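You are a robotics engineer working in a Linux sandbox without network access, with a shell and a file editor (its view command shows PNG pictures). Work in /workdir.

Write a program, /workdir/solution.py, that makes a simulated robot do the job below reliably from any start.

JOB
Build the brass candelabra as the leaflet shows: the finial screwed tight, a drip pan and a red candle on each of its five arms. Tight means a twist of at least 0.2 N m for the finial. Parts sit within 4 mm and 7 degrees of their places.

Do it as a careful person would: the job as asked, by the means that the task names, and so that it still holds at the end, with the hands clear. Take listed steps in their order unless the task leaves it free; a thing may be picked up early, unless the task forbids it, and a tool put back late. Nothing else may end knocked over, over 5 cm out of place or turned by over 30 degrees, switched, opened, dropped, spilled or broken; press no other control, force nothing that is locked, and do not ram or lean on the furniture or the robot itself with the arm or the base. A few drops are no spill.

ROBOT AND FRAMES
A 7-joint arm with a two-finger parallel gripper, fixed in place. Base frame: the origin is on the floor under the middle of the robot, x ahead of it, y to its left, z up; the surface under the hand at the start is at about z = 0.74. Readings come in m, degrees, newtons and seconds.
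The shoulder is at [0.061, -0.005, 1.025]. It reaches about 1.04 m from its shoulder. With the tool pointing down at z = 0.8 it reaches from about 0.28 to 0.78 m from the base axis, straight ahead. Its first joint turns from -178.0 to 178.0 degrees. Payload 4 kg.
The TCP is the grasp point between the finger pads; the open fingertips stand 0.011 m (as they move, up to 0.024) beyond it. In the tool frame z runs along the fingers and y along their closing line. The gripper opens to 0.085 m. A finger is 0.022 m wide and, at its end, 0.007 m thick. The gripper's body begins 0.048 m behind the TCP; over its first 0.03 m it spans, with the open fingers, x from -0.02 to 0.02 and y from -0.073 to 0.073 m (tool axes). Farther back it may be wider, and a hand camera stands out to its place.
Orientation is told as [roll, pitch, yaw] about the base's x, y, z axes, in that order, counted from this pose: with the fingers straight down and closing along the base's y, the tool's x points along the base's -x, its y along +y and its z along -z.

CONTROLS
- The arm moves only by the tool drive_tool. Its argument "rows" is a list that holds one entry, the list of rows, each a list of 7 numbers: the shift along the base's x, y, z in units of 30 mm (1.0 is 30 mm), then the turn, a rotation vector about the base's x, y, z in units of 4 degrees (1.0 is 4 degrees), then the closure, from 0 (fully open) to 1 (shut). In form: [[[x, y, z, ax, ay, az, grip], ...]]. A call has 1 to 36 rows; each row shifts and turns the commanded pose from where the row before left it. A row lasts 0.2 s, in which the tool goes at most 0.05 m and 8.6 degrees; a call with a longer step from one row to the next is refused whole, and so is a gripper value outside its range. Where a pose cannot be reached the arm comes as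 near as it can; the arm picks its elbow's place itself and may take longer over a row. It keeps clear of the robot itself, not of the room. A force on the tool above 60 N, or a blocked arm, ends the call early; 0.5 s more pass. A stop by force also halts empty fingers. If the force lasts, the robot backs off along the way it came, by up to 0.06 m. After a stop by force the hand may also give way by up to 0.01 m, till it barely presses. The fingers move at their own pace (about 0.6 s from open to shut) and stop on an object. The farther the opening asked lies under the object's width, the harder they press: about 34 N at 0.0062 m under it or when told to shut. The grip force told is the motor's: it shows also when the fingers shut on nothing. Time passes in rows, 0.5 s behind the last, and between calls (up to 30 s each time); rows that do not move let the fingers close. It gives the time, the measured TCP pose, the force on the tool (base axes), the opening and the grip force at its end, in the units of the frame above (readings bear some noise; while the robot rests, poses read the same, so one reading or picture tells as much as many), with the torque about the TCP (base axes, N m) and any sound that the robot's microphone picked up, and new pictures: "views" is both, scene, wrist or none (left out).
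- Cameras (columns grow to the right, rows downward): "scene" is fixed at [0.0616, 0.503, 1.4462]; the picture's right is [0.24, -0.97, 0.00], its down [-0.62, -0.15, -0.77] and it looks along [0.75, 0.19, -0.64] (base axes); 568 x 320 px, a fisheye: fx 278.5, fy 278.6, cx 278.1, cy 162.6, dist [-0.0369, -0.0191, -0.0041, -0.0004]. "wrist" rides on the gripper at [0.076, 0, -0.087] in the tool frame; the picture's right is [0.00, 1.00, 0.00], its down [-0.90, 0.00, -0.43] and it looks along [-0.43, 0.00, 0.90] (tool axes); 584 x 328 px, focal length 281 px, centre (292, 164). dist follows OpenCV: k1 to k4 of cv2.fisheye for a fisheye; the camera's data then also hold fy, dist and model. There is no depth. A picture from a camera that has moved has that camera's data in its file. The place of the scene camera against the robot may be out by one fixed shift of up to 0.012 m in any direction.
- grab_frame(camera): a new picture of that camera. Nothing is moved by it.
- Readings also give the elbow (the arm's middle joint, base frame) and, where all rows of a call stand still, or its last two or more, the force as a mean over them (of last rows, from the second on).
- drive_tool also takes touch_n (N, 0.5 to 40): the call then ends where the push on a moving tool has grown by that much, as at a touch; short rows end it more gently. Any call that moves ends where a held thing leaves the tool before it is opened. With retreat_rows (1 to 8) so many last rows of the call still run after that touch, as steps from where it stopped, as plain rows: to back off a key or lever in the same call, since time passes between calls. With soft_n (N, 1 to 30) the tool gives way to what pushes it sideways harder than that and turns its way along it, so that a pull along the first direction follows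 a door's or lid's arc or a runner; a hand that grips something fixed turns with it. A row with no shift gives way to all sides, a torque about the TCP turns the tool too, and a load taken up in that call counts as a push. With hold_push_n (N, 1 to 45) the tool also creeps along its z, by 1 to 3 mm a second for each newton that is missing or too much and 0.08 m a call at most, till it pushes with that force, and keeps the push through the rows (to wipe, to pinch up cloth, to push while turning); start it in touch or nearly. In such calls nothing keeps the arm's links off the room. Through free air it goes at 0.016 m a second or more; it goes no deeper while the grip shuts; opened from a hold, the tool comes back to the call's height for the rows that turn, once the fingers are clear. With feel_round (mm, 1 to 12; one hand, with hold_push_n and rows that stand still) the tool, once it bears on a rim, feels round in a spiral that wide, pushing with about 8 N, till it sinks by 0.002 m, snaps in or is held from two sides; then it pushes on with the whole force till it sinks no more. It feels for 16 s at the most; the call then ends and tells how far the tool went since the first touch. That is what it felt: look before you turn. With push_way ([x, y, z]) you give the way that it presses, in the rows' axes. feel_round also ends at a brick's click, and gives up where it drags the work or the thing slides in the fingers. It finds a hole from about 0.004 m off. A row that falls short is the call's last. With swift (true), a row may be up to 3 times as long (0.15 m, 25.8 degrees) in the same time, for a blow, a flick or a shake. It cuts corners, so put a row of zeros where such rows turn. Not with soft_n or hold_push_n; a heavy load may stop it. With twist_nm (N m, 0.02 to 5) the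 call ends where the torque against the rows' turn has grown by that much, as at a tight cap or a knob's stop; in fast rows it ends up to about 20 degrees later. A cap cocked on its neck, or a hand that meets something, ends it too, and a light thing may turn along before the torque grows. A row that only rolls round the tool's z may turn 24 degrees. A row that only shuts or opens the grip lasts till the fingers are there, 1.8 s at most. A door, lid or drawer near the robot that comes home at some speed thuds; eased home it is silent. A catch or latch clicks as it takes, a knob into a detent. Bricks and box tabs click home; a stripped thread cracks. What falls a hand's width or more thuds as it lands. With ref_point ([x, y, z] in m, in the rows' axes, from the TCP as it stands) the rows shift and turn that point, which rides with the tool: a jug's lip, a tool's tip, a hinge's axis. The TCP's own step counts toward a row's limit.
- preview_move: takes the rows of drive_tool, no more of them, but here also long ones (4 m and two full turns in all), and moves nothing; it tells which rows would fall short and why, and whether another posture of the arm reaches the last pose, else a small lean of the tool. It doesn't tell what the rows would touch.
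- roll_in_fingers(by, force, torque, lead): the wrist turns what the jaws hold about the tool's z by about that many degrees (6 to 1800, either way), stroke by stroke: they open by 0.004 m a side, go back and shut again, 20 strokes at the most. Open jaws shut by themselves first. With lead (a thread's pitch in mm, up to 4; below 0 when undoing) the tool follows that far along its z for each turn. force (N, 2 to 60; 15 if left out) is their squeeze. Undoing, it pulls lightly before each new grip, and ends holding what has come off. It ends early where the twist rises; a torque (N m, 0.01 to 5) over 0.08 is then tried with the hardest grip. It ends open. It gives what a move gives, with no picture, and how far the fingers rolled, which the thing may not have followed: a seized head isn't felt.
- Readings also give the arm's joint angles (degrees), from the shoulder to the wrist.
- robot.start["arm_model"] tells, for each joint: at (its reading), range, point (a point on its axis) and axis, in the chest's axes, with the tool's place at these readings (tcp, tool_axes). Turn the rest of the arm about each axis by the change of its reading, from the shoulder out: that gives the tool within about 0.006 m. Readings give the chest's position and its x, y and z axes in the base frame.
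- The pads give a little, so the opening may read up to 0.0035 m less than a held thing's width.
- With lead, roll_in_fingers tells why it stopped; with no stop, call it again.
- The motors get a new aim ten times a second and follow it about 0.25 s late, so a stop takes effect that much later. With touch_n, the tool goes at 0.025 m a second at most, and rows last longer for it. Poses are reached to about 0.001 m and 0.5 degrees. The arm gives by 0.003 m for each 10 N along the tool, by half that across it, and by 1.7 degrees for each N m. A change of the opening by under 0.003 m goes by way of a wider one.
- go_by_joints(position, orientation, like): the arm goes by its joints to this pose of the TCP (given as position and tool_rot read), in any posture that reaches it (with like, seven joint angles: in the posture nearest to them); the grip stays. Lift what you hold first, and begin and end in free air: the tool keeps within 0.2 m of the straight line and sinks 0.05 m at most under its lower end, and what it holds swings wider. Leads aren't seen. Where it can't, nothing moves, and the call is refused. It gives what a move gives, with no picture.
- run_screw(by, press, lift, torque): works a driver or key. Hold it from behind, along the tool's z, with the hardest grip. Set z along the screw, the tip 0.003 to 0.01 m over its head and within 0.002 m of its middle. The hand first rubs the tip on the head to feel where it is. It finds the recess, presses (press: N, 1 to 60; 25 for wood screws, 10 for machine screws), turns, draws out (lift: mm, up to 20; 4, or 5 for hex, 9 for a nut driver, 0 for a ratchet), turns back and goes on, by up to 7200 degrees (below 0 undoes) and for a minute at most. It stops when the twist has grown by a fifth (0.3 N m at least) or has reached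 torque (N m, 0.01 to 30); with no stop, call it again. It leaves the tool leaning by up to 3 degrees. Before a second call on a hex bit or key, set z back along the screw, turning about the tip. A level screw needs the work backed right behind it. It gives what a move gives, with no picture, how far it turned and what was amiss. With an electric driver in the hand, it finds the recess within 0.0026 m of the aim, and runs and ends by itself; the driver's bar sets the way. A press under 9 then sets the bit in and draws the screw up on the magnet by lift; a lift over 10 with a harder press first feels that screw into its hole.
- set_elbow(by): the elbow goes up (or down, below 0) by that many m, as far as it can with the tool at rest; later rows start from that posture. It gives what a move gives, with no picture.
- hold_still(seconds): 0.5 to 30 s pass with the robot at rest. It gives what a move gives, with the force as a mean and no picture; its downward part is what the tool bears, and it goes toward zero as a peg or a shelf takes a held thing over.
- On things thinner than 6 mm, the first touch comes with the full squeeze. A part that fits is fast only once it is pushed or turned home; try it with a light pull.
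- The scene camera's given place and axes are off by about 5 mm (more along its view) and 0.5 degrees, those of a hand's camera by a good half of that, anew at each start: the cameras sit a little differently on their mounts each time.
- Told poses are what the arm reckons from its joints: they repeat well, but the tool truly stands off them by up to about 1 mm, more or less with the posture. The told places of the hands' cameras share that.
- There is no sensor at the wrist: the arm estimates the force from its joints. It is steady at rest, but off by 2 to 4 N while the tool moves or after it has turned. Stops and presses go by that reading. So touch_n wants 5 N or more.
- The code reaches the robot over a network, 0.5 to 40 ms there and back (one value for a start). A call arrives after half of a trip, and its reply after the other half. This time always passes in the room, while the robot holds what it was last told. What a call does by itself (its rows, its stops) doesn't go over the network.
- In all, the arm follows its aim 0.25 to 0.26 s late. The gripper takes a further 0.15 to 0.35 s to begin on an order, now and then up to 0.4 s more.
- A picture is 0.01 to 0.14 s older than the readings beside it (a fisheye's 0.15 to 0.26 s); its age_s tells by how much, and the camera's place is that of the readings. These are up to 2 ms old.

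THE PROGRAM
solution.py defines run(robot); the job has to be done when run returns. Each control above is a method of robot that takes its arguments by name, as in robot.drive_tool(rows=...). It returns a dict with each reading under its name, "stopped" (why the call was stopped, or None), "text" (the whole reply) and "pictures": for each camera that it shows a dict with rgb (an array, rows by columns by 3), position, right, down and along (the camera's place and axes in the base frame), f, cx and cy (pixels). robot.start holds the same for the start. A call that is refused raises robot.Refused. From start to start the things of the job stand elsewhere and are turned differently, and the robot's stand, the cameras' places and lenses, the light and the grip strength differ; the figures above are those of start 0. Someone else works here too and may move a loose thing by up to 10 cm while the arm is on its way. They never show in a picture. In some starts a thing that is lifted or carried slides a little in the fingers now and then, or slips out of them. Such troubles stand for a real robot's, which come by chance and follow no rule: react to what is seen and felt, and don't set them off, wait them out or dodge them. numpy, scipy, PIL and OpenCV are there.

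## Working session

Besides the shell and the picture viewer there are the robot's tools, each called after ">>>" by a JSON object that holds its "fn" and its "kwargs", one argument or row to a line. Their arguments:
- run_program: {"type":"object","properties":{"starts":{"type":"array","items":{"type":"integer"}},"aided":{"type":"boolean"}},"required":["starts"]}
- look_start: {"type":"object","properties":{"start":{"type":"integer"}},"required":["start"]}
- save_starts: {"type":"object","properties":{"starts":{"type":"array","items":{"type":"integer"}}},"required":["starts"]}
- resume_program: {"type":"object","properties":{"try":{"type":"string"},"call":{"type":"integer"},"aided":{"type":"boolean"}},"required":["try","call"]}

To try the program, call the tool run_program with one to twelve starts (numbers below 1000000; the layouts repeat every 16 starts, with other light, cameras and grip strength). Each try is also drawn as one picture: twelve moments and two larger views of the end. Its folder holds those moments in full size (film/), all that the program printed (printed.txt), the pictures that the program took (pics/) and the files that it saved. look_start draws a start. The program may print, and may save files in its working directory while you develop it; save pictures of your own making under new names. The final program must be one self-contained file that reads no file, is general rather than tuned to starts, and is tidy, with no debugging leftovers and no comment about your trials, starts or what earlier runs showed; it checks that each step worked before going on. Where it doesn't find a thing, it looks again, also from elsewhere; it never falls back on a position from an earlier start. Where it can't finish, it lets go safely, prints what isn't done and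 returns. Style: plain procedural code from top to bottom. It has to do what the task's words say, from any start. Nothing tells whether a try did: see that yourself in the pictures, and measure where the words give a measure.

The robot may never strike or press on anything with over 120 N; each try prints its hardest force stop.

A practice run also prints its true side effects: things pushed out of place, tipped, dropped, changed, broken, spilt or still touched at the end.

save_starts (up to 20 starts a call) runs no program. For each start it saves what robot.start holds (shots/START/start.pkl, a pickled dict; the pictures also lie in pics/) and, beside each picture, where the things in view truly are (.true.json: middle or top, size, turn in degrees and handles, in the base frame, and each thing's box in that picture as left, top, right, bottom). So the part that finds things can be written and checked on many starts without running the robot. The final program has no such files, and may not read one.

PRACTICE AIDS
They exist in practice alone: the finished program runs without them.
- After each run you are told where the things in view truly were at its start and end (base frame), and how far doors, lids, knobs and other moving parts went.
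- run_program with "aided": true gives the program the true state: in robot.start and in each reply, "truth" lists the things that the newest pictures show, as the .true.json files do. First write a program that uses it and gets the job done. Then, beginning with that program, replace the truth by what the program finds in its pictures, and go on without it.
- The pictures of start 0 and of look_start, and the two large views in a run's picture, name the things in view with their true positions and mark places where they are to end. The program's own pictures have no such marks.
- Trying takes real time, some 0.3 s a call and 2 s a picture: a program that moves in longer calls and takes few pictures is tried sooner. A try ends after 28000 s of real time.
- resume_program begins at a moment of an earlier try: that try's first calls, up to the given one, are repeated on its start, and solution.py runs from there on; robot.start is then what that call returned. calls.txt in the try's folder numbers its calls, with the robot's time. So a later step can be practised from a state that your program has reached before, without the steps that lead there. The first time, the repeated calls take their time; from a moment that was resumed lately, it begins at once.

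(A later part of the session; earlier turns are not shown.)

```bash
cd /workdir && sed -n 2020,2175p solution.py
```

```text
    seat_arms()
    press_home(arm)
    verify(arm, arm["R"], arm["t"], (0.5, 0.5, 0.5, 0, 1, 3))


def first_of(fallen):
    """Of several fallen parts, one that can be gripped as it lies."""
    return next((part for part in fallen[:-1] if plan_odd_grip(part)), fallen[-1])


def fetch_arm():
    """Takes the outermost arm from the rack that has no fallen one on it; arms that have fallen come last."""
    clear_sweep()
    if not parts("arm", "mounted"):
        for part in plan_arms():
            pick_any(part)
            put_down(part)
    racked = parts("arm", "loose")
    if not racked:
        return fetch_fallen_arm(first_of(parts("arm", "fallen")))
    if not socket_ready() and parts("arm", "mounted"):
        turn_hub(turn_to_socket(entry_heading()))
    middle = W["holders"]["bar"][1] if "bar" in W["holders"] else racked[0]["t"]
    pick_arm(max(racked, key=lambda arm: gap(arm["t"], middle) - 0.05 * gap(arm["t"], the("foot")["t"]) +
                 10 * min(distance_to(arm, parts(state="fallen")), 0.02)))


# ---------------------------------------------------------------- pans and candles

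def next_cup(kind):
    """The farthest arm that still lacks a part of this kind."""
    return max(bare_arms(kind), key=lambda arm: gap(cup_point(arm, 0), W["shoulder"]))


def grip_at_cup(kind, lean):
    """The heading of the hand at the next cup, and the room that it has there."""
    arm = next_cup(kind)
    cup = cup_point(arm, CUP_SEATS[kind])
    things = [p for p in parts() if p["state"] != "held" and p is not arm and
              (p["state"] != "mounted" or gap(p["t"], cup) > 0.03)]
    return best_grip(kind, cup, things, [max(lean, 0)])[::2]


def onto_cup(part):
    """Sets the held pan over, or the held candle into, the next cup that has none."""
    kind = part["kind"]
    arm, seat = next_cup(kind), CUP_SEATS[kind]
    for _ in range(4):
        lean = lean_for(part["hold"])
        heading, room = grip_at_cup(kind, lean)
        if room < 0:
            continue
        p, R = pose_for(part, upright(part, heading), np.zeros(3), cup_point(arm, CUP_RIM))
        find_cup(arm, show(part, p + UP * 0.025, R, 0.055, 0 if kind == "pan" else 0.03, False))
        if abs(lean_for(part["hold"]) - lean) > 5:
            continue
        p, R = pose_for(part, upright(part, heading, arm["R"][:, 2]), np.zeros(3), cup_point(arm, CUP_RIM))
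        go(p + UP * 0.025, R)
        if enter(p, R, 0.006, 5, 3):
            home = pose_for(part, part["R"], np.zeros(3), cup_point(arm, seat + 0.001))
            if feel_to(*home, pushes=(8, 10, 10)) < 0.004:
                break
        go(p + UP * 0.025, step=0.015)
    else:
        part["purpose"] = "put down"
        raise Trouble(f"a {kind} does not go onto its cup")
    release(part, "mounted")
    rise(0.06)
    part["hidden"] = (-1, 0.025) if kind == "candle" else (0, 0)
    verify(part, arm["R"], cup_point(arm, seat), (3, 3, 0, 2, 2, 0))


# ---------------------------------------------------------------- the job

ORDER = ("thick", "hub", "arm", "cover", "slim", "finial", "pan", "candle")
NAMES = dict(thick="thick baluster", hub="hub", arm="arms", cover="hub cover", slim="slim baluster", finial="finial",
             pan="drip pans", candle="candles")


def pick_any(part, leans=None):
    """Takes up a part in the usual grip if it stands upright and there is room for that, else in any grip."""
    if part["state"] == "loose" and plan_pick(part, others(part), leans)[2] > 0:
        pick(part, leans)
    else:
        pick_oddly(part, find_odd_grip(part))


def in_the_way(arm):
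    """Whether a fallen arm would hinder the mounting of the others, or be shut in by them."""
    return (distance_to(arm, others(arm)) < 0.005 or body(arm)[:, 2].max() > W["table"] + 0.05 or
            gap(cup_point(arm, 0), the("foot")["t"]) < 0.14)


def fetch(kind):
    """Takes up the next part of this kind, or first of all one that has fallen, unless there is no getting at it."""
    if W["stale"]:
        survey()
    if not parts("foot") or len(parts(kind, "mounted")) == len(parts(kind)) < COUNT[kind]:
        W["stale"] = True
        raise Trouble(f"no {kind if parts('foot') else 'foot'} is to be seen")
    the("foot")["state"] = "mounted"
    fallen = [part for part in parts(state="fallen") if part["kind"] != "arm" or in_the_way(part)]
    if fallen and not (W["stuck"] and parts(kind, "loose")):
        return pick_any(first_of(fallen))
    if len(parts(kind, "mounted")) == COUNT[kind]:
        return
    if kind == "arm":
        return fetch_arm()
    if kind == "thick":
        clear_sweep()
    if kind in ("cover", "pan") and not parts(kind, "mounted"):
        study_candelabra()
    if kind in ("cover", "slim", "finial"):
        amiss = wrapped(W["final_heading"] - heading_of(the("arm")["R"][:, 0]), 72)
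        if abs(amiss) > 8:
            turn_hub(amiss)
    leans = [lean for lean in GRIPS[kind][3] if kind not in CUP_SEATS or grip_at_cup(kind, lean)[1] > 0]
    part = max(parts(kind, "loose"), key=lambda part: min(plan_pick(part, others(part), leans)[2], 0.012) -
               0.001 * gap(part["t"], the("foot")["t"]))
    pick_any(part, leans)
    if kind == "candle" and part["pivot"][2] > 0.07 and grip_at_cup(kind, lean_for(part["hold"]))[1] > 0.004:
        part["purpose"] = "mount"


def place(part):
    """Does with the held part what it was taken up for."""
    if part["purpose"] == "put down":
        put_down(part)
    elif part["purpose"] == "plug in by the cup":
        plug_in_by_cup(part)
    else:
        dict(arm=plug_in, finial=screw_on, pan=onto_cup, candle=onto_cup).get(part["kind"], stack)(part)


def mount_all(kind):
    """Mounts the parts of this kind, with some tries to spare; tells whether all are on."""
    troubles = []
    for _ in range(COUNT[kind] + 20):
        if len(parts(kind, "mounted")) == COUNT[kind] and not parts(state="held"):
            break
        try:
            if not parts(state="held"):
                fetch(kind)
            for part in parts(state="held"):
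                place(part)
            troubles, W["stuck"] = [], False
        except Trouble as trouble:
            troubles.append(str(trouble))
            print(f"Setback: {trouble}.")
            if troubles.count(troubles[-1]) == 5:
                break
            for part in parts(state="held") if troubles.count(troubles[-1]) > 1 else ():
                part["purpose"], W["stale"] = "put down", True
    return len(parts(kind, "mounted")) == COUNT[kind]
```

```bash
cd /workdir && sed -n 238,706p solution.py
```

```text
# ---------------------------------------------------------------- pictures

def fingertip(opening):
    """How far the fingertips stand beyond the TCP."""
    return math.sqrt(0.05715 ** 2 - (opening / 2 - 0.00543) ** 2) - 0.0325


def aim_camera(view):
    """Places the view's camera by the TCP and the calibrated mount."""
    view["A"] = view["told"] @ turned(W["fix"][3:])
    view["c"] = view["tcp"] + view["told"] @ (W["mount"] + W["fix"][:3])


def camera_axes(picture):
    u, _, vt = np.linalg.svd(np.stack([picture["right"], picture["down"], picture["along"]], 1))
    return u @ vt


def project(view, points):
    q = (points - view["c"]) @ view["A"]
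    return q[..., :2] / np.maximum(q[..., 2:], 1e-3) * view["f"] + view["middle"]


def sample(image, pixels, how=cv2.INTER_LINEAR):
    flat = pixels.reshape(-1, 2).astype(np.float32)
    padded = np.zeros((len(flat) // 1000 + 1, 1000, 2), np.float32)
    padded.reshape(-1, 2)[:len(flat)] = flat
    values = cv2.remap(image, padded, None, how, borderMode=cv2.BORDER_CONSTANT)
    return values.reshape(-1, *image.shape[2:])[:len(flat)].reshape(pixels.shape[:-1] + image.shape[2:])


def paint_hull(mask, view, points, value):
    pixels = np.clip(project(view, points), -3000, 3000)
    cv2.fillConvexPoly(mask, cv2.convexHull(np.round(pixels).astype(np.int32)), value)


def make_view(picture, tcp, R, opening):
    """A wrist picture with its camera, maps of what each pixel is made of, and what the fingers leave clear."""
    rgb = picture["rgb"].astype(np.float32)
    view = dict(rgb=rgb, told=camera_axes(picture), tcp=tcp, f=picture["f"],
                middle=np.array([picture["cx"], picture["cy"]]) - 0.5)
    aim_camera(view)
    logs = np.log(cv2.GaussianBlur(rgb, (0, 0), 0.7) + 6)
    tone = np.dstack([logs[..., 0] - logs[..., 1], logs[..., 1] - logs[..., 2], logs[..., 1]])
    if W["tone"] is None:
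        green = (tone[..., 0] < -0.03) & (tone[..., 1] > 0.05) & (tone[..., 2] > 3.9)
        W["tone"] = np.median(tone[green], 0) if green.mean() > 0.05 else None
    table_tone = np.float32([-0.11, 0.17, 5.0]) if W["tone"] is None else W["tone"]
    red, yellow, light = (tone - table_tone).transpose(2, 0, 1)
    golden = ramp(yellow, 0.2, 0.4) * ramp(red, 0.8, 0.65)
    view["brass"] = np.maximum(golden, ramp(light, 0.33, 0.47))
    view["wax"] = ramp(red - yellow, 0.5, 0.85)
    view["table"] = np.uint8((red < 0.075) & (abs(yellow) < 0.13) & (light > -1.0) & (light < 0.35))
    view["paper"] = np.uint8((abs(red - 0.14) < 0.06) & (abs(yellow + 0.09) < 0.08) & (light > -0.3))
    bright = cv2.GaussianBlur(np.log(rgb + 12), (0, 0), 1.0)
    view["slope"] = [cv2.Sobel(bright, cv2.CV_32F, dx, 1 - dx, scale=1 / 8) for dx in (1, 0)]
    clear = np.zeros(rgb.shape[:2], np.float32)
    clear[3:-3, 3:-3] = 1
    y, z = opening / 2, fingertip(opening)
    for side in (1, -1):
        pad = corners((-0.012, y - 0.0005, z - 0.04), (0.012, y + 0.009, z + 0.001))
        link = corners((-0.014, y + 0.004, z - 0.04), (0.014, y + 0.014, z - 0.024))
        knuckle = corners((-0.02, y + 0.004, z - 0.075), (0.02, y + 0.031, z - 0.052))
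        for points in (pad, np.vstack([link, knuckle])):
            paint_hull(clear, view, points * [1, side, 1] @ R.T + tcp, 0)
    view["clear"] = clear
    return view


def sketch(part, view):
    """Where a part's edges fall in a view: points in the part's axes, pixels, outward normals, which bound it."""
    free = part["kind"] == "arm" and part["state"] in ("held", "fallen")
    shape, R, t = SHAPES["free arm" if free else part["kind"]], part["R"], part["t"]
    eye = (view["c"] - t) @ R
    step = max(0.0012, 2 * np.linalg.norm(eye - shape["centre"]) / view["f"])
    edges = outline(shape, eye, step)
    shown = (edges[0][:, 2] <= part["hidden"][0]) | (edges[0][:, 2] >= part["hidden"][1])
    points, tangent, outward, bounds = [e[shown] for e in edges]
    pixels, ahead, out = [project(view, (points + 1e-4 * d) @ R.T + t) for d in (0, tangent, outward)]
    normal = unit((ahead - pixels)[:, ::-1] * [1, -1])
    normal *= np.where(((out - pixels) * normal).sum(1, keepdims=True) < 0, -1, 1)
    return points, pixels, normal, bounds


def stuff(kind, view):
    return view["wax" if kind == "candle" else "brass"]


def contrast(kind, view, pixels, normal):
    """Sums along outlines: how much more of the part's stuff lies inside than outside, and the points in sight."""
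    clear = sample(view["clear"], pixels, cv2.INTER_NEAREST)
    step = sample(stuff(kind, view), pixels - 2 * normal) - sample(stuff(kind, view), pixels + 2 * normal)
    return (step * clear).sum(-1), clear.sum(-1)


def sharpness(view, pixels, normal):
    """Sums along outlines: how plainly an edge of any colours runs there, and the points in sight."""
    clear = sample(view["clear"], pixels, cv2.INTER_NEAREST)
    dx, dy = [sample(image, pixels) for image in view["slope"]]
    across = np.linalg.norm(dx * normal[:, :1] + dy * normal[:, 1:], axis=-1)
    along = np.linalg.norm(dx * normal[:, 1:] - dy * normal[:, :1], axis=-1)
    return (np.tanh(np.maximum(across - along, 0) / 0.1) * clear).sum(-1), clear.sum(-1)


def nearest_edges(view, pixels, normal, reach):
    """Offsets along the normals to the colour edges next to these pixels, and which of them are real."""
    s = np.arange(-reach - 1, reach + 1.01, 0.25)
    line = pixels[:, None] + normal[:, None] * s[None, :, None]
    beside = (normal[:, ::-1] * [1, -1])[:, None]
    colour = sum(sample(view["rgb"], line + k * beside, cv2.INTER_CUBIC) for k in (-1, 0, 1)) / 3
    change, s = colour[:, 6:] - colour[:, :-6], s[3:-3]
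    grey = change.mean(2, keepdims=True)
    strength = np.sqrt(grey[..., 0] ** 2 + 3 * ((change - grey) ** 2).sum(2))
    rows = np.arange(len(pixels))
    j = np.clip((strength * np.exp(-0.5 * (s / reach) ** 2)).argmax(1), 1, len(s) - 2)
    for _ in range(4):
        j = np.clip(j - 1 + strength[rows[:, None], j[:, None] + [-1, 0, 1]].argmax(1), 1, len(s) - 2)
    a, b, c = [strength[rows, j + k] for k in (-1, 0, 1)]
    offset = s[j] + 0.25 * np.clip(0.5 * (a - c) / np.minimum(a - 2 * b + c, -1e-6), -1, 1)
    return offset, (b > 10) & (b >= a) & (b >= c)


def match(part, view, reach, slide=0):
    """Pairs the part's outline with edges in the view, first sliding it by up to slide pixels to its best place."""
    points, pixels, normal, bounds = sketch(part, view)
    if slide:
        shifts = np.mgrid[-slide:slide + 1, -slide:slide + 1].reshape(2, -1).T
        score = sharpness(view, pixels + shifts[:, None], normal)[0]
        score += 0.5 * contrast(part["kind"], view, pixels[bounds] + shifts[:, None], normal[bounds])[0]
        pixels = pixels + shifts[np.argmax(score - 0.003 * len(pixels) * np.linalg.norm(shifts, axis=1))]
    clear = sample(view["clear"], pixels, cv2.INTER_NEAREST) > 0
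    points, pixels, normal = points[clear], pixels[clear], normal[clear]
    offset, real = nearest_edges(view, pixels, normal, reach)
    share = (real & (abs(offset) < 0.9)).sum() / max(clear.sum(), 0.4 * len(clear), 1)
    return dict(points=points[real], edge=(pixels + normal * offset[:, None])[real], normal=normal[real],
                share=share, sight=clear.mean(), count=max(clear.sum(), 1))


def agreement(part, view):
    """The share of the part's outline that lies on edges of the view."""
    return match(part, view, 1.5)["share"]


def fit(group, give, reaches=(3, 2, 1.5, 1.5), slide=0, axes=np.eye(3), pivot=None, camera=False):
    """Moves each part of the group until its outline lies on the edges of its views.

    give is how readily it moves: mm along and degrees about axes. With camera, the camera's mount and the
    table's height are fitted too.
    """
    spread = np.tile(np.r_[np.array(give[:3]) / 1000, np.radians(give[3:])], len(group))
    spread = np.r_[spread, np.array([0.01] * 3 + [0.015] * 3 + [0.00015]) * camera] + 1e-7
    x = np.zeros(len(spread))
    first = [(p["R"], p["t"], p["t"] if pivot is None else pivot) for p in group]
    fix, table = W["fix"], W["table"]
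    for reach in reaches:
        pairs = [(k, v, match(p, v, reach, slide)) for k, p in enumerate(group) for v in p["views"]]
        for scale in (max(slide, reach) / 2, max(slide / 4, reach / 3), reach / 3):
            H, b = np.diag(spread ** -2.0), -x / spread ** 2
            for k, view, m in pairs:
                X = m["points"] @ group[k]["R"].T + group[k]["t"]
                q = (X - view["c"]) @ view["A"]
                miss = ((project(view, X) - m["edge"]) * m["normal"]).sum(1)
                seen = view["f"] / q[:, 2:] * np.c_[m["normal"], -(m["normal"] * q[:, :2] / q[:, 2:]).sum(1)]
                g = seen @ view["A"].T
                J = np.c_[g @ axes, np.cross(X - first[k][2], g) @ axes, -seen, -np.cross(q, seen), g[:, 2]]
                weighted = J.T / (1 + (miss / scale) ** 2)
                index = np.r_[6 * k:6 * k + 6, -7:0]
                H[np.ix_(index, index)] += weighted @ J
                b[index] -= weighted @ miss
            x += spread * np.linalg.solve(H * np.outer(spread, spread), b * spread)
            for k, (R, t, centre) in enumerate(first):
                turn = turned(axes @ x[6 * k + 3:6 * k + 6])
                group[k]["R"] = turn @ R
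                group[k]["t"] = centre + turn @ (t - centre) + axes @ x[6 * k:6 * k + 3] + UP * x[-1]
            if camera:
                W["fix"], W["table"] = fix + x[-7:-1], table + x[-1]
                for _, view, _ in pairs:
                    aim_camera(view)
        slide = 0


def scan(kind, R, spots, views):
    """How well the part, turned by R, stands out in the views at each of these spots."""
    total, sight = np.zeros((2, len(spots)))
    cells = np.unique(np.floor(spots[:, :2] / 0.06), axis=0, return_inverse=True)[1].ravel()
    for view in views:
        for cell in np.unique(cells):
            chosen = cells == cell
            points, _, normal, bounds = sketch(new_part(kind, spots[chosen].mean(0), R), view)
            if kind == "foot":
                bounds &= points[:, 2] < 0.03
            keep = np.flatnonzero(bounds)[::max(1, bounds.sum() // 50)]
            score, count = contrast(kind, view, project(view, spots[chosen, None] + points[keep] @ R.T), normal[keep])
            total[chosen] += score / max(len(keep), 1)
            sight[chosen] += count / max(len(keep), 1)
    return total / np.maximum(sight, min(0.7 * len(views), 1.5))


def likely_spots(kind, R, height, centre, radius, views):
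    """Places round centre at which the views show the part's stuff where its body would be."""
    grid = np.mgrid[-radius:radius:0.003, -radius:radius:0.003].reshape(2, -1).T
    spots = np.c_[grid[gap(grid, (0, 0)) < radius] + centre[:2], np.full((gap(grid, (0, 0)) < radius).sum(), height)]
    shape = SHAPES[kind]
    r, z = (0.04, 0.015) if kind == "foot" else (0.02, 0.002) if kind == "pan" else \
        (0.4 * shape["profile"][:, 0].max(), 0.55 * shape["profile"][:, 1].max())
    probes = (np.array([(r, 0, z), (-r, 0, z), (0, r, z), (0, -r, z)]) + shape["centre"]) @ R.T
    hits, count = np.zeros((2, len(spots)))
    for view in views:
        pixels = project(view, spots[:, None] + probes)
        clear = sample(view["clear"], pixels, cv2.INTER_NEAREST)
        hits += (sample(stuff(kind, view), pixels) * clear).sum(1)
        count += clear.sum(1)
    return spots[hits > 0.6 * np.maximum(count, 3)]


def candidates(kind, R, height, centre, radius, views, most):
    """The best places for a part so turned, as new parts with their score."""
    spots = likely_spots(kind, R, height, centre, radius, views)
    score, found = scan(kind, R, spots, views) if len(spots) else np.zeros(0), []
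    while len(found) < most and len(score) and score.max() > 0.25:
        best = score.argmax()
        found.append(dict(new_part(kind, spots[best], R), score=score[best], views=list(views)))
        score[gap(spots, spots[best]) < 0.015] = 0
    return found



# ---------------------------------------------------------------- finding the parts

FLAT = (10, 10, 0, 0, 0, 0)  # how a part that stands on something may move in a fit
RACKED = (5, 5, 1, 0, 0, 5)
FREE = (5, 5, 5, 10, 10, 10)
BENCH = np.array([0.32, 0.48])
COUNT = dict(foot=1, hub=1, thick=1, cover=1, slim=1, finial=1, pan=5, candle=5, arm=5)
MAP_ORIGIN, MAP_STEP, MAP_CELLS = np.array([-0.25, -0.05]), 0.002, 560
UNKNOWN = np.float32(0.045)  # the height that is taken for whatever does not look like the table
CANDLE_REST, ARM_REST, ARM_DROOP = 0.008, 0.0605, 3.8


def refitted(part, views, give=FLAT, slide=3, **options):
    """A copy of the part fitted to these views, with the mean share of its outline that they bear out."""
    copy = dict(part, views=views)
    fit([copy], give, (2, 1.5, 1.5), slide, **options)
    return dict(copy, share=np.mean([agreement(copy, view) for view in views]), views=[])


def calibrate(views):
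    """Fits the camera's mount so that the plainest parts stand in one place in all views."""
    anchors = []
    for kind, most in (("foot", 1), ("pan", 4)):
        found = [c for view in views[:2] for c in candidates(kind, np.eye(3), W["table"], BENCH, 0.4, [view], most)]
        for c in sorted(found, key=lambda c: -c["score"]):
            if c["score"] > 0.55 and all(gap(c["t"], a["t"]) > 0.04 for a in anchors):
                c["views"] = [view for view in views if match(c, view, 1.5)["sight"] > 0.6 and
                              refitted(c, [view], slide=8)["share"] > 0.62]
                anchors.append(c)
    fit(anchors, FLAT, (2,), 8, camera=True)
    fit(anchors, FLAT, (2, 2, 1.5), 3, camera=True)


def judged(part, views, give=FLAT, sight=0.6):
    """The part fitted to the views that show it, with a merit that tells how plainly they do."""
    views = [view for view in views if match(part, view, 1.5)["sight"] > sight]
    views = [view for view in views if scan(part["kind"], part["R"], part["t"][None], [view])[0] > 0.25]
    if not views:
        return dict(part, merit=0)
    part = refitted(part, views, give, 2)
    part["views"] = [view for view in views if agreement(part, view) > 0.6 * part["share"]]
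    part["merit"] = (part["share"] + scan(part["kind"], part["R"], part["t"][None], part["views"])[0]) / 2
    return part


def overlaps(part, things):
    """Whether the part would take up the place of one of these things."""
    points = body(part)
    for other in things:
        for a, b in ((points, other), (body(other), part)):
            q, shape = (a - b["t"]) @ b["R"] - SHAPES[b["kind"]]["centre"], SHAPES[b["kind"]]["profile"]
            top = 0.03 if b["kind"] == "foot" else shape[:, 1].max()
            if ((gap(q, (0, 0)) < 0.8 * shape[:, 0].max()) & (q[:, 2] > -0.002) & (q[:, 2] < top)).any():
                return True
    return False


def adopt(found, least):
    """Adds the best of the found parts to the known ones, as far as parts of their kind are missing."""
    for part in sorted(found, key=lambda p: -p["merit"]):
        if part["merit"] > least and len(parts(part["kind"])) < COUNT[part["kind"]] and not overlaps(part, parts()):
            W["parts"].append(part)


def find_standing(kind, centre, radius, views):
    """Parts of this kind that stand upright near centre."""
    height = W["table"] + CANDLE_REST * (kind == "candle")
    found = candidates(kind, np.eye(3), height, centre, radius, views, COUNT[kind] + 3)
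    return [judged(part, views) for part in found]


def find_racked_arms(centre, radius, views):
    """Arms that hang in the rack near centre: first their cups, then the way they point."""
    cup, height = SHAPES["arm"]["centre"], W["table"] + ARM_REST
    found = []
    for spot in candidates("cup", np.eye(3), height + (spin(0, ARM_DROOP) @ cup)[2], centre, radius, views, 8):
        R = max([spin(heading, ARM_DROOP) for heading in range(0, 360, 4)], key=lambda R: sum(
            sample(view["brass"], project(view, spot["t"] + (ARM_TUBE - cup) @ R.T)).sum() for view in views))
        found.append(judged(new_part("arm", spot["t"] - R @ cup, R), views, RACKED))
    if found:
        best = max(found, key=lambda p: p["merit"])
        found += [judged(p, views, RACKED) for p in candidates("arm", best["R"], height, best["t"], 0.22, views, 8)]
    return found


def without(things, view):
    """The view with these parts masked out."""
    known = np.zeros_like(view["clear"])
    for part in things:
        points = body(part)
        depths = (points - view["c"]) @ view["A"][:, 2]
        pixels = np.round(project(view, points[depths > 0.04])).astype(int).tolist()
        for pixel, depth in zip(pixels, depths[depths > 0.04]):
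            cv2.circle(known, pixel, math.ceil(0.0035 * view["f"] / depth), 1, -1)
    return dict(view, clear=view["clear"] * (1 - known))


def halved(kind, view):
    """The view at half its size, with nothing in it but the stuff of this kind of part; for coarse searches."""
    shadow = cv2.pyrDown(stuff(kind, view))
    return dict(view, brass=shadow, wax=shadow, rgb=np.dstack([100 * shadow] * 3), clear=view["clear"][::2, ::2].copy(),
                f=view["f"] / 2, middle=view["middle"] / 2)


def carve(kind, centre, radius, step, views):
    """The points of the space over the table near centre at which all views show the stuff of this kind of part."""
    grid, cloud = np.mgrid[-radius:radius:step, -radius:radius:step, 0:1].reshape(3, -1).T, []
    for height in np.arange(step / 2, 0.2, step):
        points = grid + np.r_[centre[:2], W["table"] + height]
        hits, misses = np.zeros((2, len(points)))
        for view in views:
            pixels = project(view, points)
            clear = sample(view["clear"], pixels)
            hit = sample(stuff(kind, view), pixels) * clear
            hits, misses = hits + hit, misses + clear - hit
        solid_there = (hits > 1.6) & (hits > 3 * misses) & (misses < 0.5 + 0.15 * len(views))
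        cloud.append(points[solid_there & (W["clutter"][cell_of(points)] < 0.1)])
    return np.vstack(cloud)


def heaps(kind, cloud, most):
    """The middles of the thickest heaps of the cloud that are as large as the part's turned body, with their counts."""
    size, found = 1.1 * np.linalg.norm(SHAPES[kind]["profile"].max(0) * [1, 0.5]), []
    while len(cloud) > 5 and len(found) < most:
        spot = cloud[cKDTree(cloud).query_ball_point(cloud, 0.018, return_length=True).argmax()]
        for _ in range(6):
            near = np.linalg.norm(cloud - spot, axis=1) < size
            spot = cloud[near].mean(0)
        found.append((spot, near.sum()))
        cloud = cloud[np.linalg.norm(cloud - spot, axis=1) > size + 0.01]
    return found


def find_tumbled(kind, spot, views):
    """The part of this kind that lies near spot in whatever way, with its merit."""
    middle, coarse = middle_of(kind), [halved(kind, view) for view in views]
    turns = [spin(heading, tilt) for tilt in range(0, 181, 12)
             for heading in np.arange(0, 360, 360 / max(1, round(30 * math.sin(math.radians(tilt)))))]
    if kind == "arm":
        turns = np.array([R @ spin(a) for R in turns for a in range(0, 360, 8)])
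        core = np.vstack([ARM_TUBE, ARM_PEG.mean(0), middle + UP * 0.012])
        line = spot + np.einsum("nij,kj->nki", turns, core - middle)
        score = sum(sample(v["brass"] * v["clear"] + 0.3 * (1 - v["clear"]), project(v, line)).sum(1) for v in coarse)
        turns = turns[np.argsort(-score * (line[..., 2].min(1) > W["table"] - 0.008))[:100]]
    shifts, guesses = np.mgrid[-3:4, -3:4, -3:4].reshape(3, -1).T * 0.004, []
    for R in turns:
        score = scan(kind, R, spot + shifts - R @ middle, coarse)
        guesses.append((score.max(), R, spot + shifts[score.argmax()]))
    found = []
    for _, R, centre in sorted(guesses, key=lambda guess: -guess[0])[:5]:
        part = dict(new_part(kind, centre - R @ middle, R), state="fallen", views=coarse)
        fit([part], FREE, (6, 5, 4, 3, 2), pivot=centre)
        for R in [part["R"]] + [part["R"] @ spin(0, 180)] * (kind != "arm"):
            line = part["t"] + part["R"] @ middle + np.outer(np.arange(-0.03, 0.03, 0.001), R[:, 2]) - R @ middle
            guess = dict(new_part(kind, line[scan(kind, R, line, views).argmax()], R), state="fallen")
            found.append(judged(guess, views, FREE, 0.3))
    for part in found:
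        part["merit"] -= 20 * max(W["table"] - 0.002 - body(part)[:, 2].min(), 0)
    return max(found, key=lambda part: part["merit"] + 0.03 * part["R"][2, 2])


def turn_to_sockets(hub, views):
    """Turns the hub about its axis until its sockets lie on the dark spots of the views."""
    holes = np.array([spin(72 * k) @ (r, y, 0.022) for k in range(5) for r in (0.016, 0.022) for y in (-0.003, 0.003)])
    hub["R"] = min([hub["R"] @ spin(a) for a in range(-36, 36, 2)], key=lambda R: sum(
        np.log(sample(view["rgb"], project(view, holes @ R.T + hub["t"])) + 10).sum() for view in views))


def is_gone(part, view):
    """Whether the view shows bare table where the part should be."""
    _, pixels, normal, bounds = sketch(part, view)
    inside = (pixels - 2 * normal)[bounds]
    clear = sample(view["clear"], inside, cv2.INTER_NEAREST) > 0
    return clear.mean() > 0.6 and sample(view["table"], inside[clear]).mean() > 0.45


def cell_of(points):
    return tuple(np.clip(np.round((points[..., :2] - MAP_ORIGIN) / MAP_STEP).astype(int), 0, MAP_CELLS - 1).T)


def disc(radius):
    return cv2.getStructuringElement(cv2.MORPH_ELLIPSE, (2 * round(radius / MAP_STEP) + 1,) * 2)


def map_cells():
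    grid = MAP_ORIGIN + MAP_STEP * np.dstack(np.mgrid[:MAP_CELLS, :MAP_CELLS])
    return np.dstack([grid, np.full(grid.shape[:2], W["table"])])


def note_holders():
    """Places the arms' rack and the candles' block by the parts in them: axes, origin, corners and height of boxes."""
    arms, candles = parts("arm", "loose"), parts("candle", "loose")
    if len(arms) == 5:
        R, t = spin(heading_of(sum(arm["R"][:, 0] for arm in arms))), np.mean([arm["t"] for arm in arms], axis=0)
        W["holders"]["plate"] = R, t, (-0.031, -0.121), (0.128, 0.121), 0.011
        W["holders"]["bar"] = R, t, (-0.013, -0.121), (0.011, 0.121), ARM_REST
    if len(candles) == 5:
        spots = np.array([candle["t"] for candle in candles])
        R = spin(heading_of(np.linalg.svd(spots - spots.mean(0))[2][0]))
        W["holders"]["block"] = R, spots.mean(0), (-0.122, -0.025), (0.122, 0.025), 0.039


def map_clutter(views):
    """Heights over the table of all that is not a part: holders, the leaflet, other things."""
    cells = map_cells()
    bare, paper, wood = np.zeros((3, MAP_CELLS, MAP_CELLS), np.float32)
    for view in views:
        pixels = project(view, cells)
        bare += sample(view["table"] * view["clear"], pixels)
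        paper += sample(view["paper"] * view["clear"], pixels)
    W["bare"] |= bare > 0.9
    for part in parts(state="loose"):
        if part["t"][2] < W["table"] + 0.004:
            W["bare"] |= gap(cells, part["t"]) < SHAPES[part["kind"]]["profile"][:, 0].max() + 0.006
    for R, t, low, high, height in W["holders"].values():
        local = ((cells - t) @ R)[..., :2]
        wood[((local > low) & (local < high)).all(-1)] = height
    taken = cv2.morphologyEx(np.uint8(~W["bare"]), cv2.MORPH_OPEN, disc(0.008))
    if W["stuck"]:  # the map's edges are generous; give up that margin when a part is out of reach within it
        taken = cv2.erode(taken, disc(0.01))
    paper = cv2.morphologyEx(np.uint8(paper > 0.9), cv2.MORPH_CLOSE, disc(0.02)) * taken
    paper = cv2.morphologyEx(paper, cv2.MORPH_OPEN, disc(0.03))
    leaflet = paper * np.minimum(2.4 * cv2.distanceTransform(taken, cv2.DIST_L2, 3) * MAP_STEP, 0.26)
    unknown = UNKNOWN * taken * (cv2.dilate(wood, disc(0.03)) == 0)
    W["clutter"] = np.float32(np.max([wood, leaflet, unknown], axis=0))


def clear_ground(part):
    """Where a part lies lower than the clutter that was supposed there, that is only another flat surface."""
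    points, unknown = body(part), W["clutter"] == UNKNOWN
    if unknown[cell_of(points)].mean() > 0.3 and points[:, 2].max() < W["table"] + UNKNOWN:
        W["clutter"][unknown & (gap(map_cells(), points.mean(0)) < 0.11)] = 0


# ---------------------------------------------------------------- moving

UPPER_ARM, FOREARM, HAND_LENGTH = 0.4208, 0.3143, 0.31
WIDEST = 0.085


class Trouble(Exception):
    """A step did not go as it should; it may be tried again."""
```

```bash
cd /workdir && cat > tile.py <<'E'
import sys
from PIL import Image,ImageDraw
run=sys.argv[1]; ns=sys.argv[3:]
W,H=584,328
im=Image.new('RGB',(W*3,H*((len(ns)+2)//3)))
for i,n in enumerate(ns):
    p=Image.open(f'runs/{run}/pics/{int(n):03d}_wrist.png').convert('RGB').resize((W,H))
    ImageDraw.Draw(p).text((4,4),n,fill=(0,255,255))
    im.paste(p,(i%3*W,i//3*H))
im.save(sys.argv[2])
E
python tile.py 024_start44 t44.png 5 8 12 15 19 23 28 32 35 39 43 46 50 55 59
```

```text
(no output)
```

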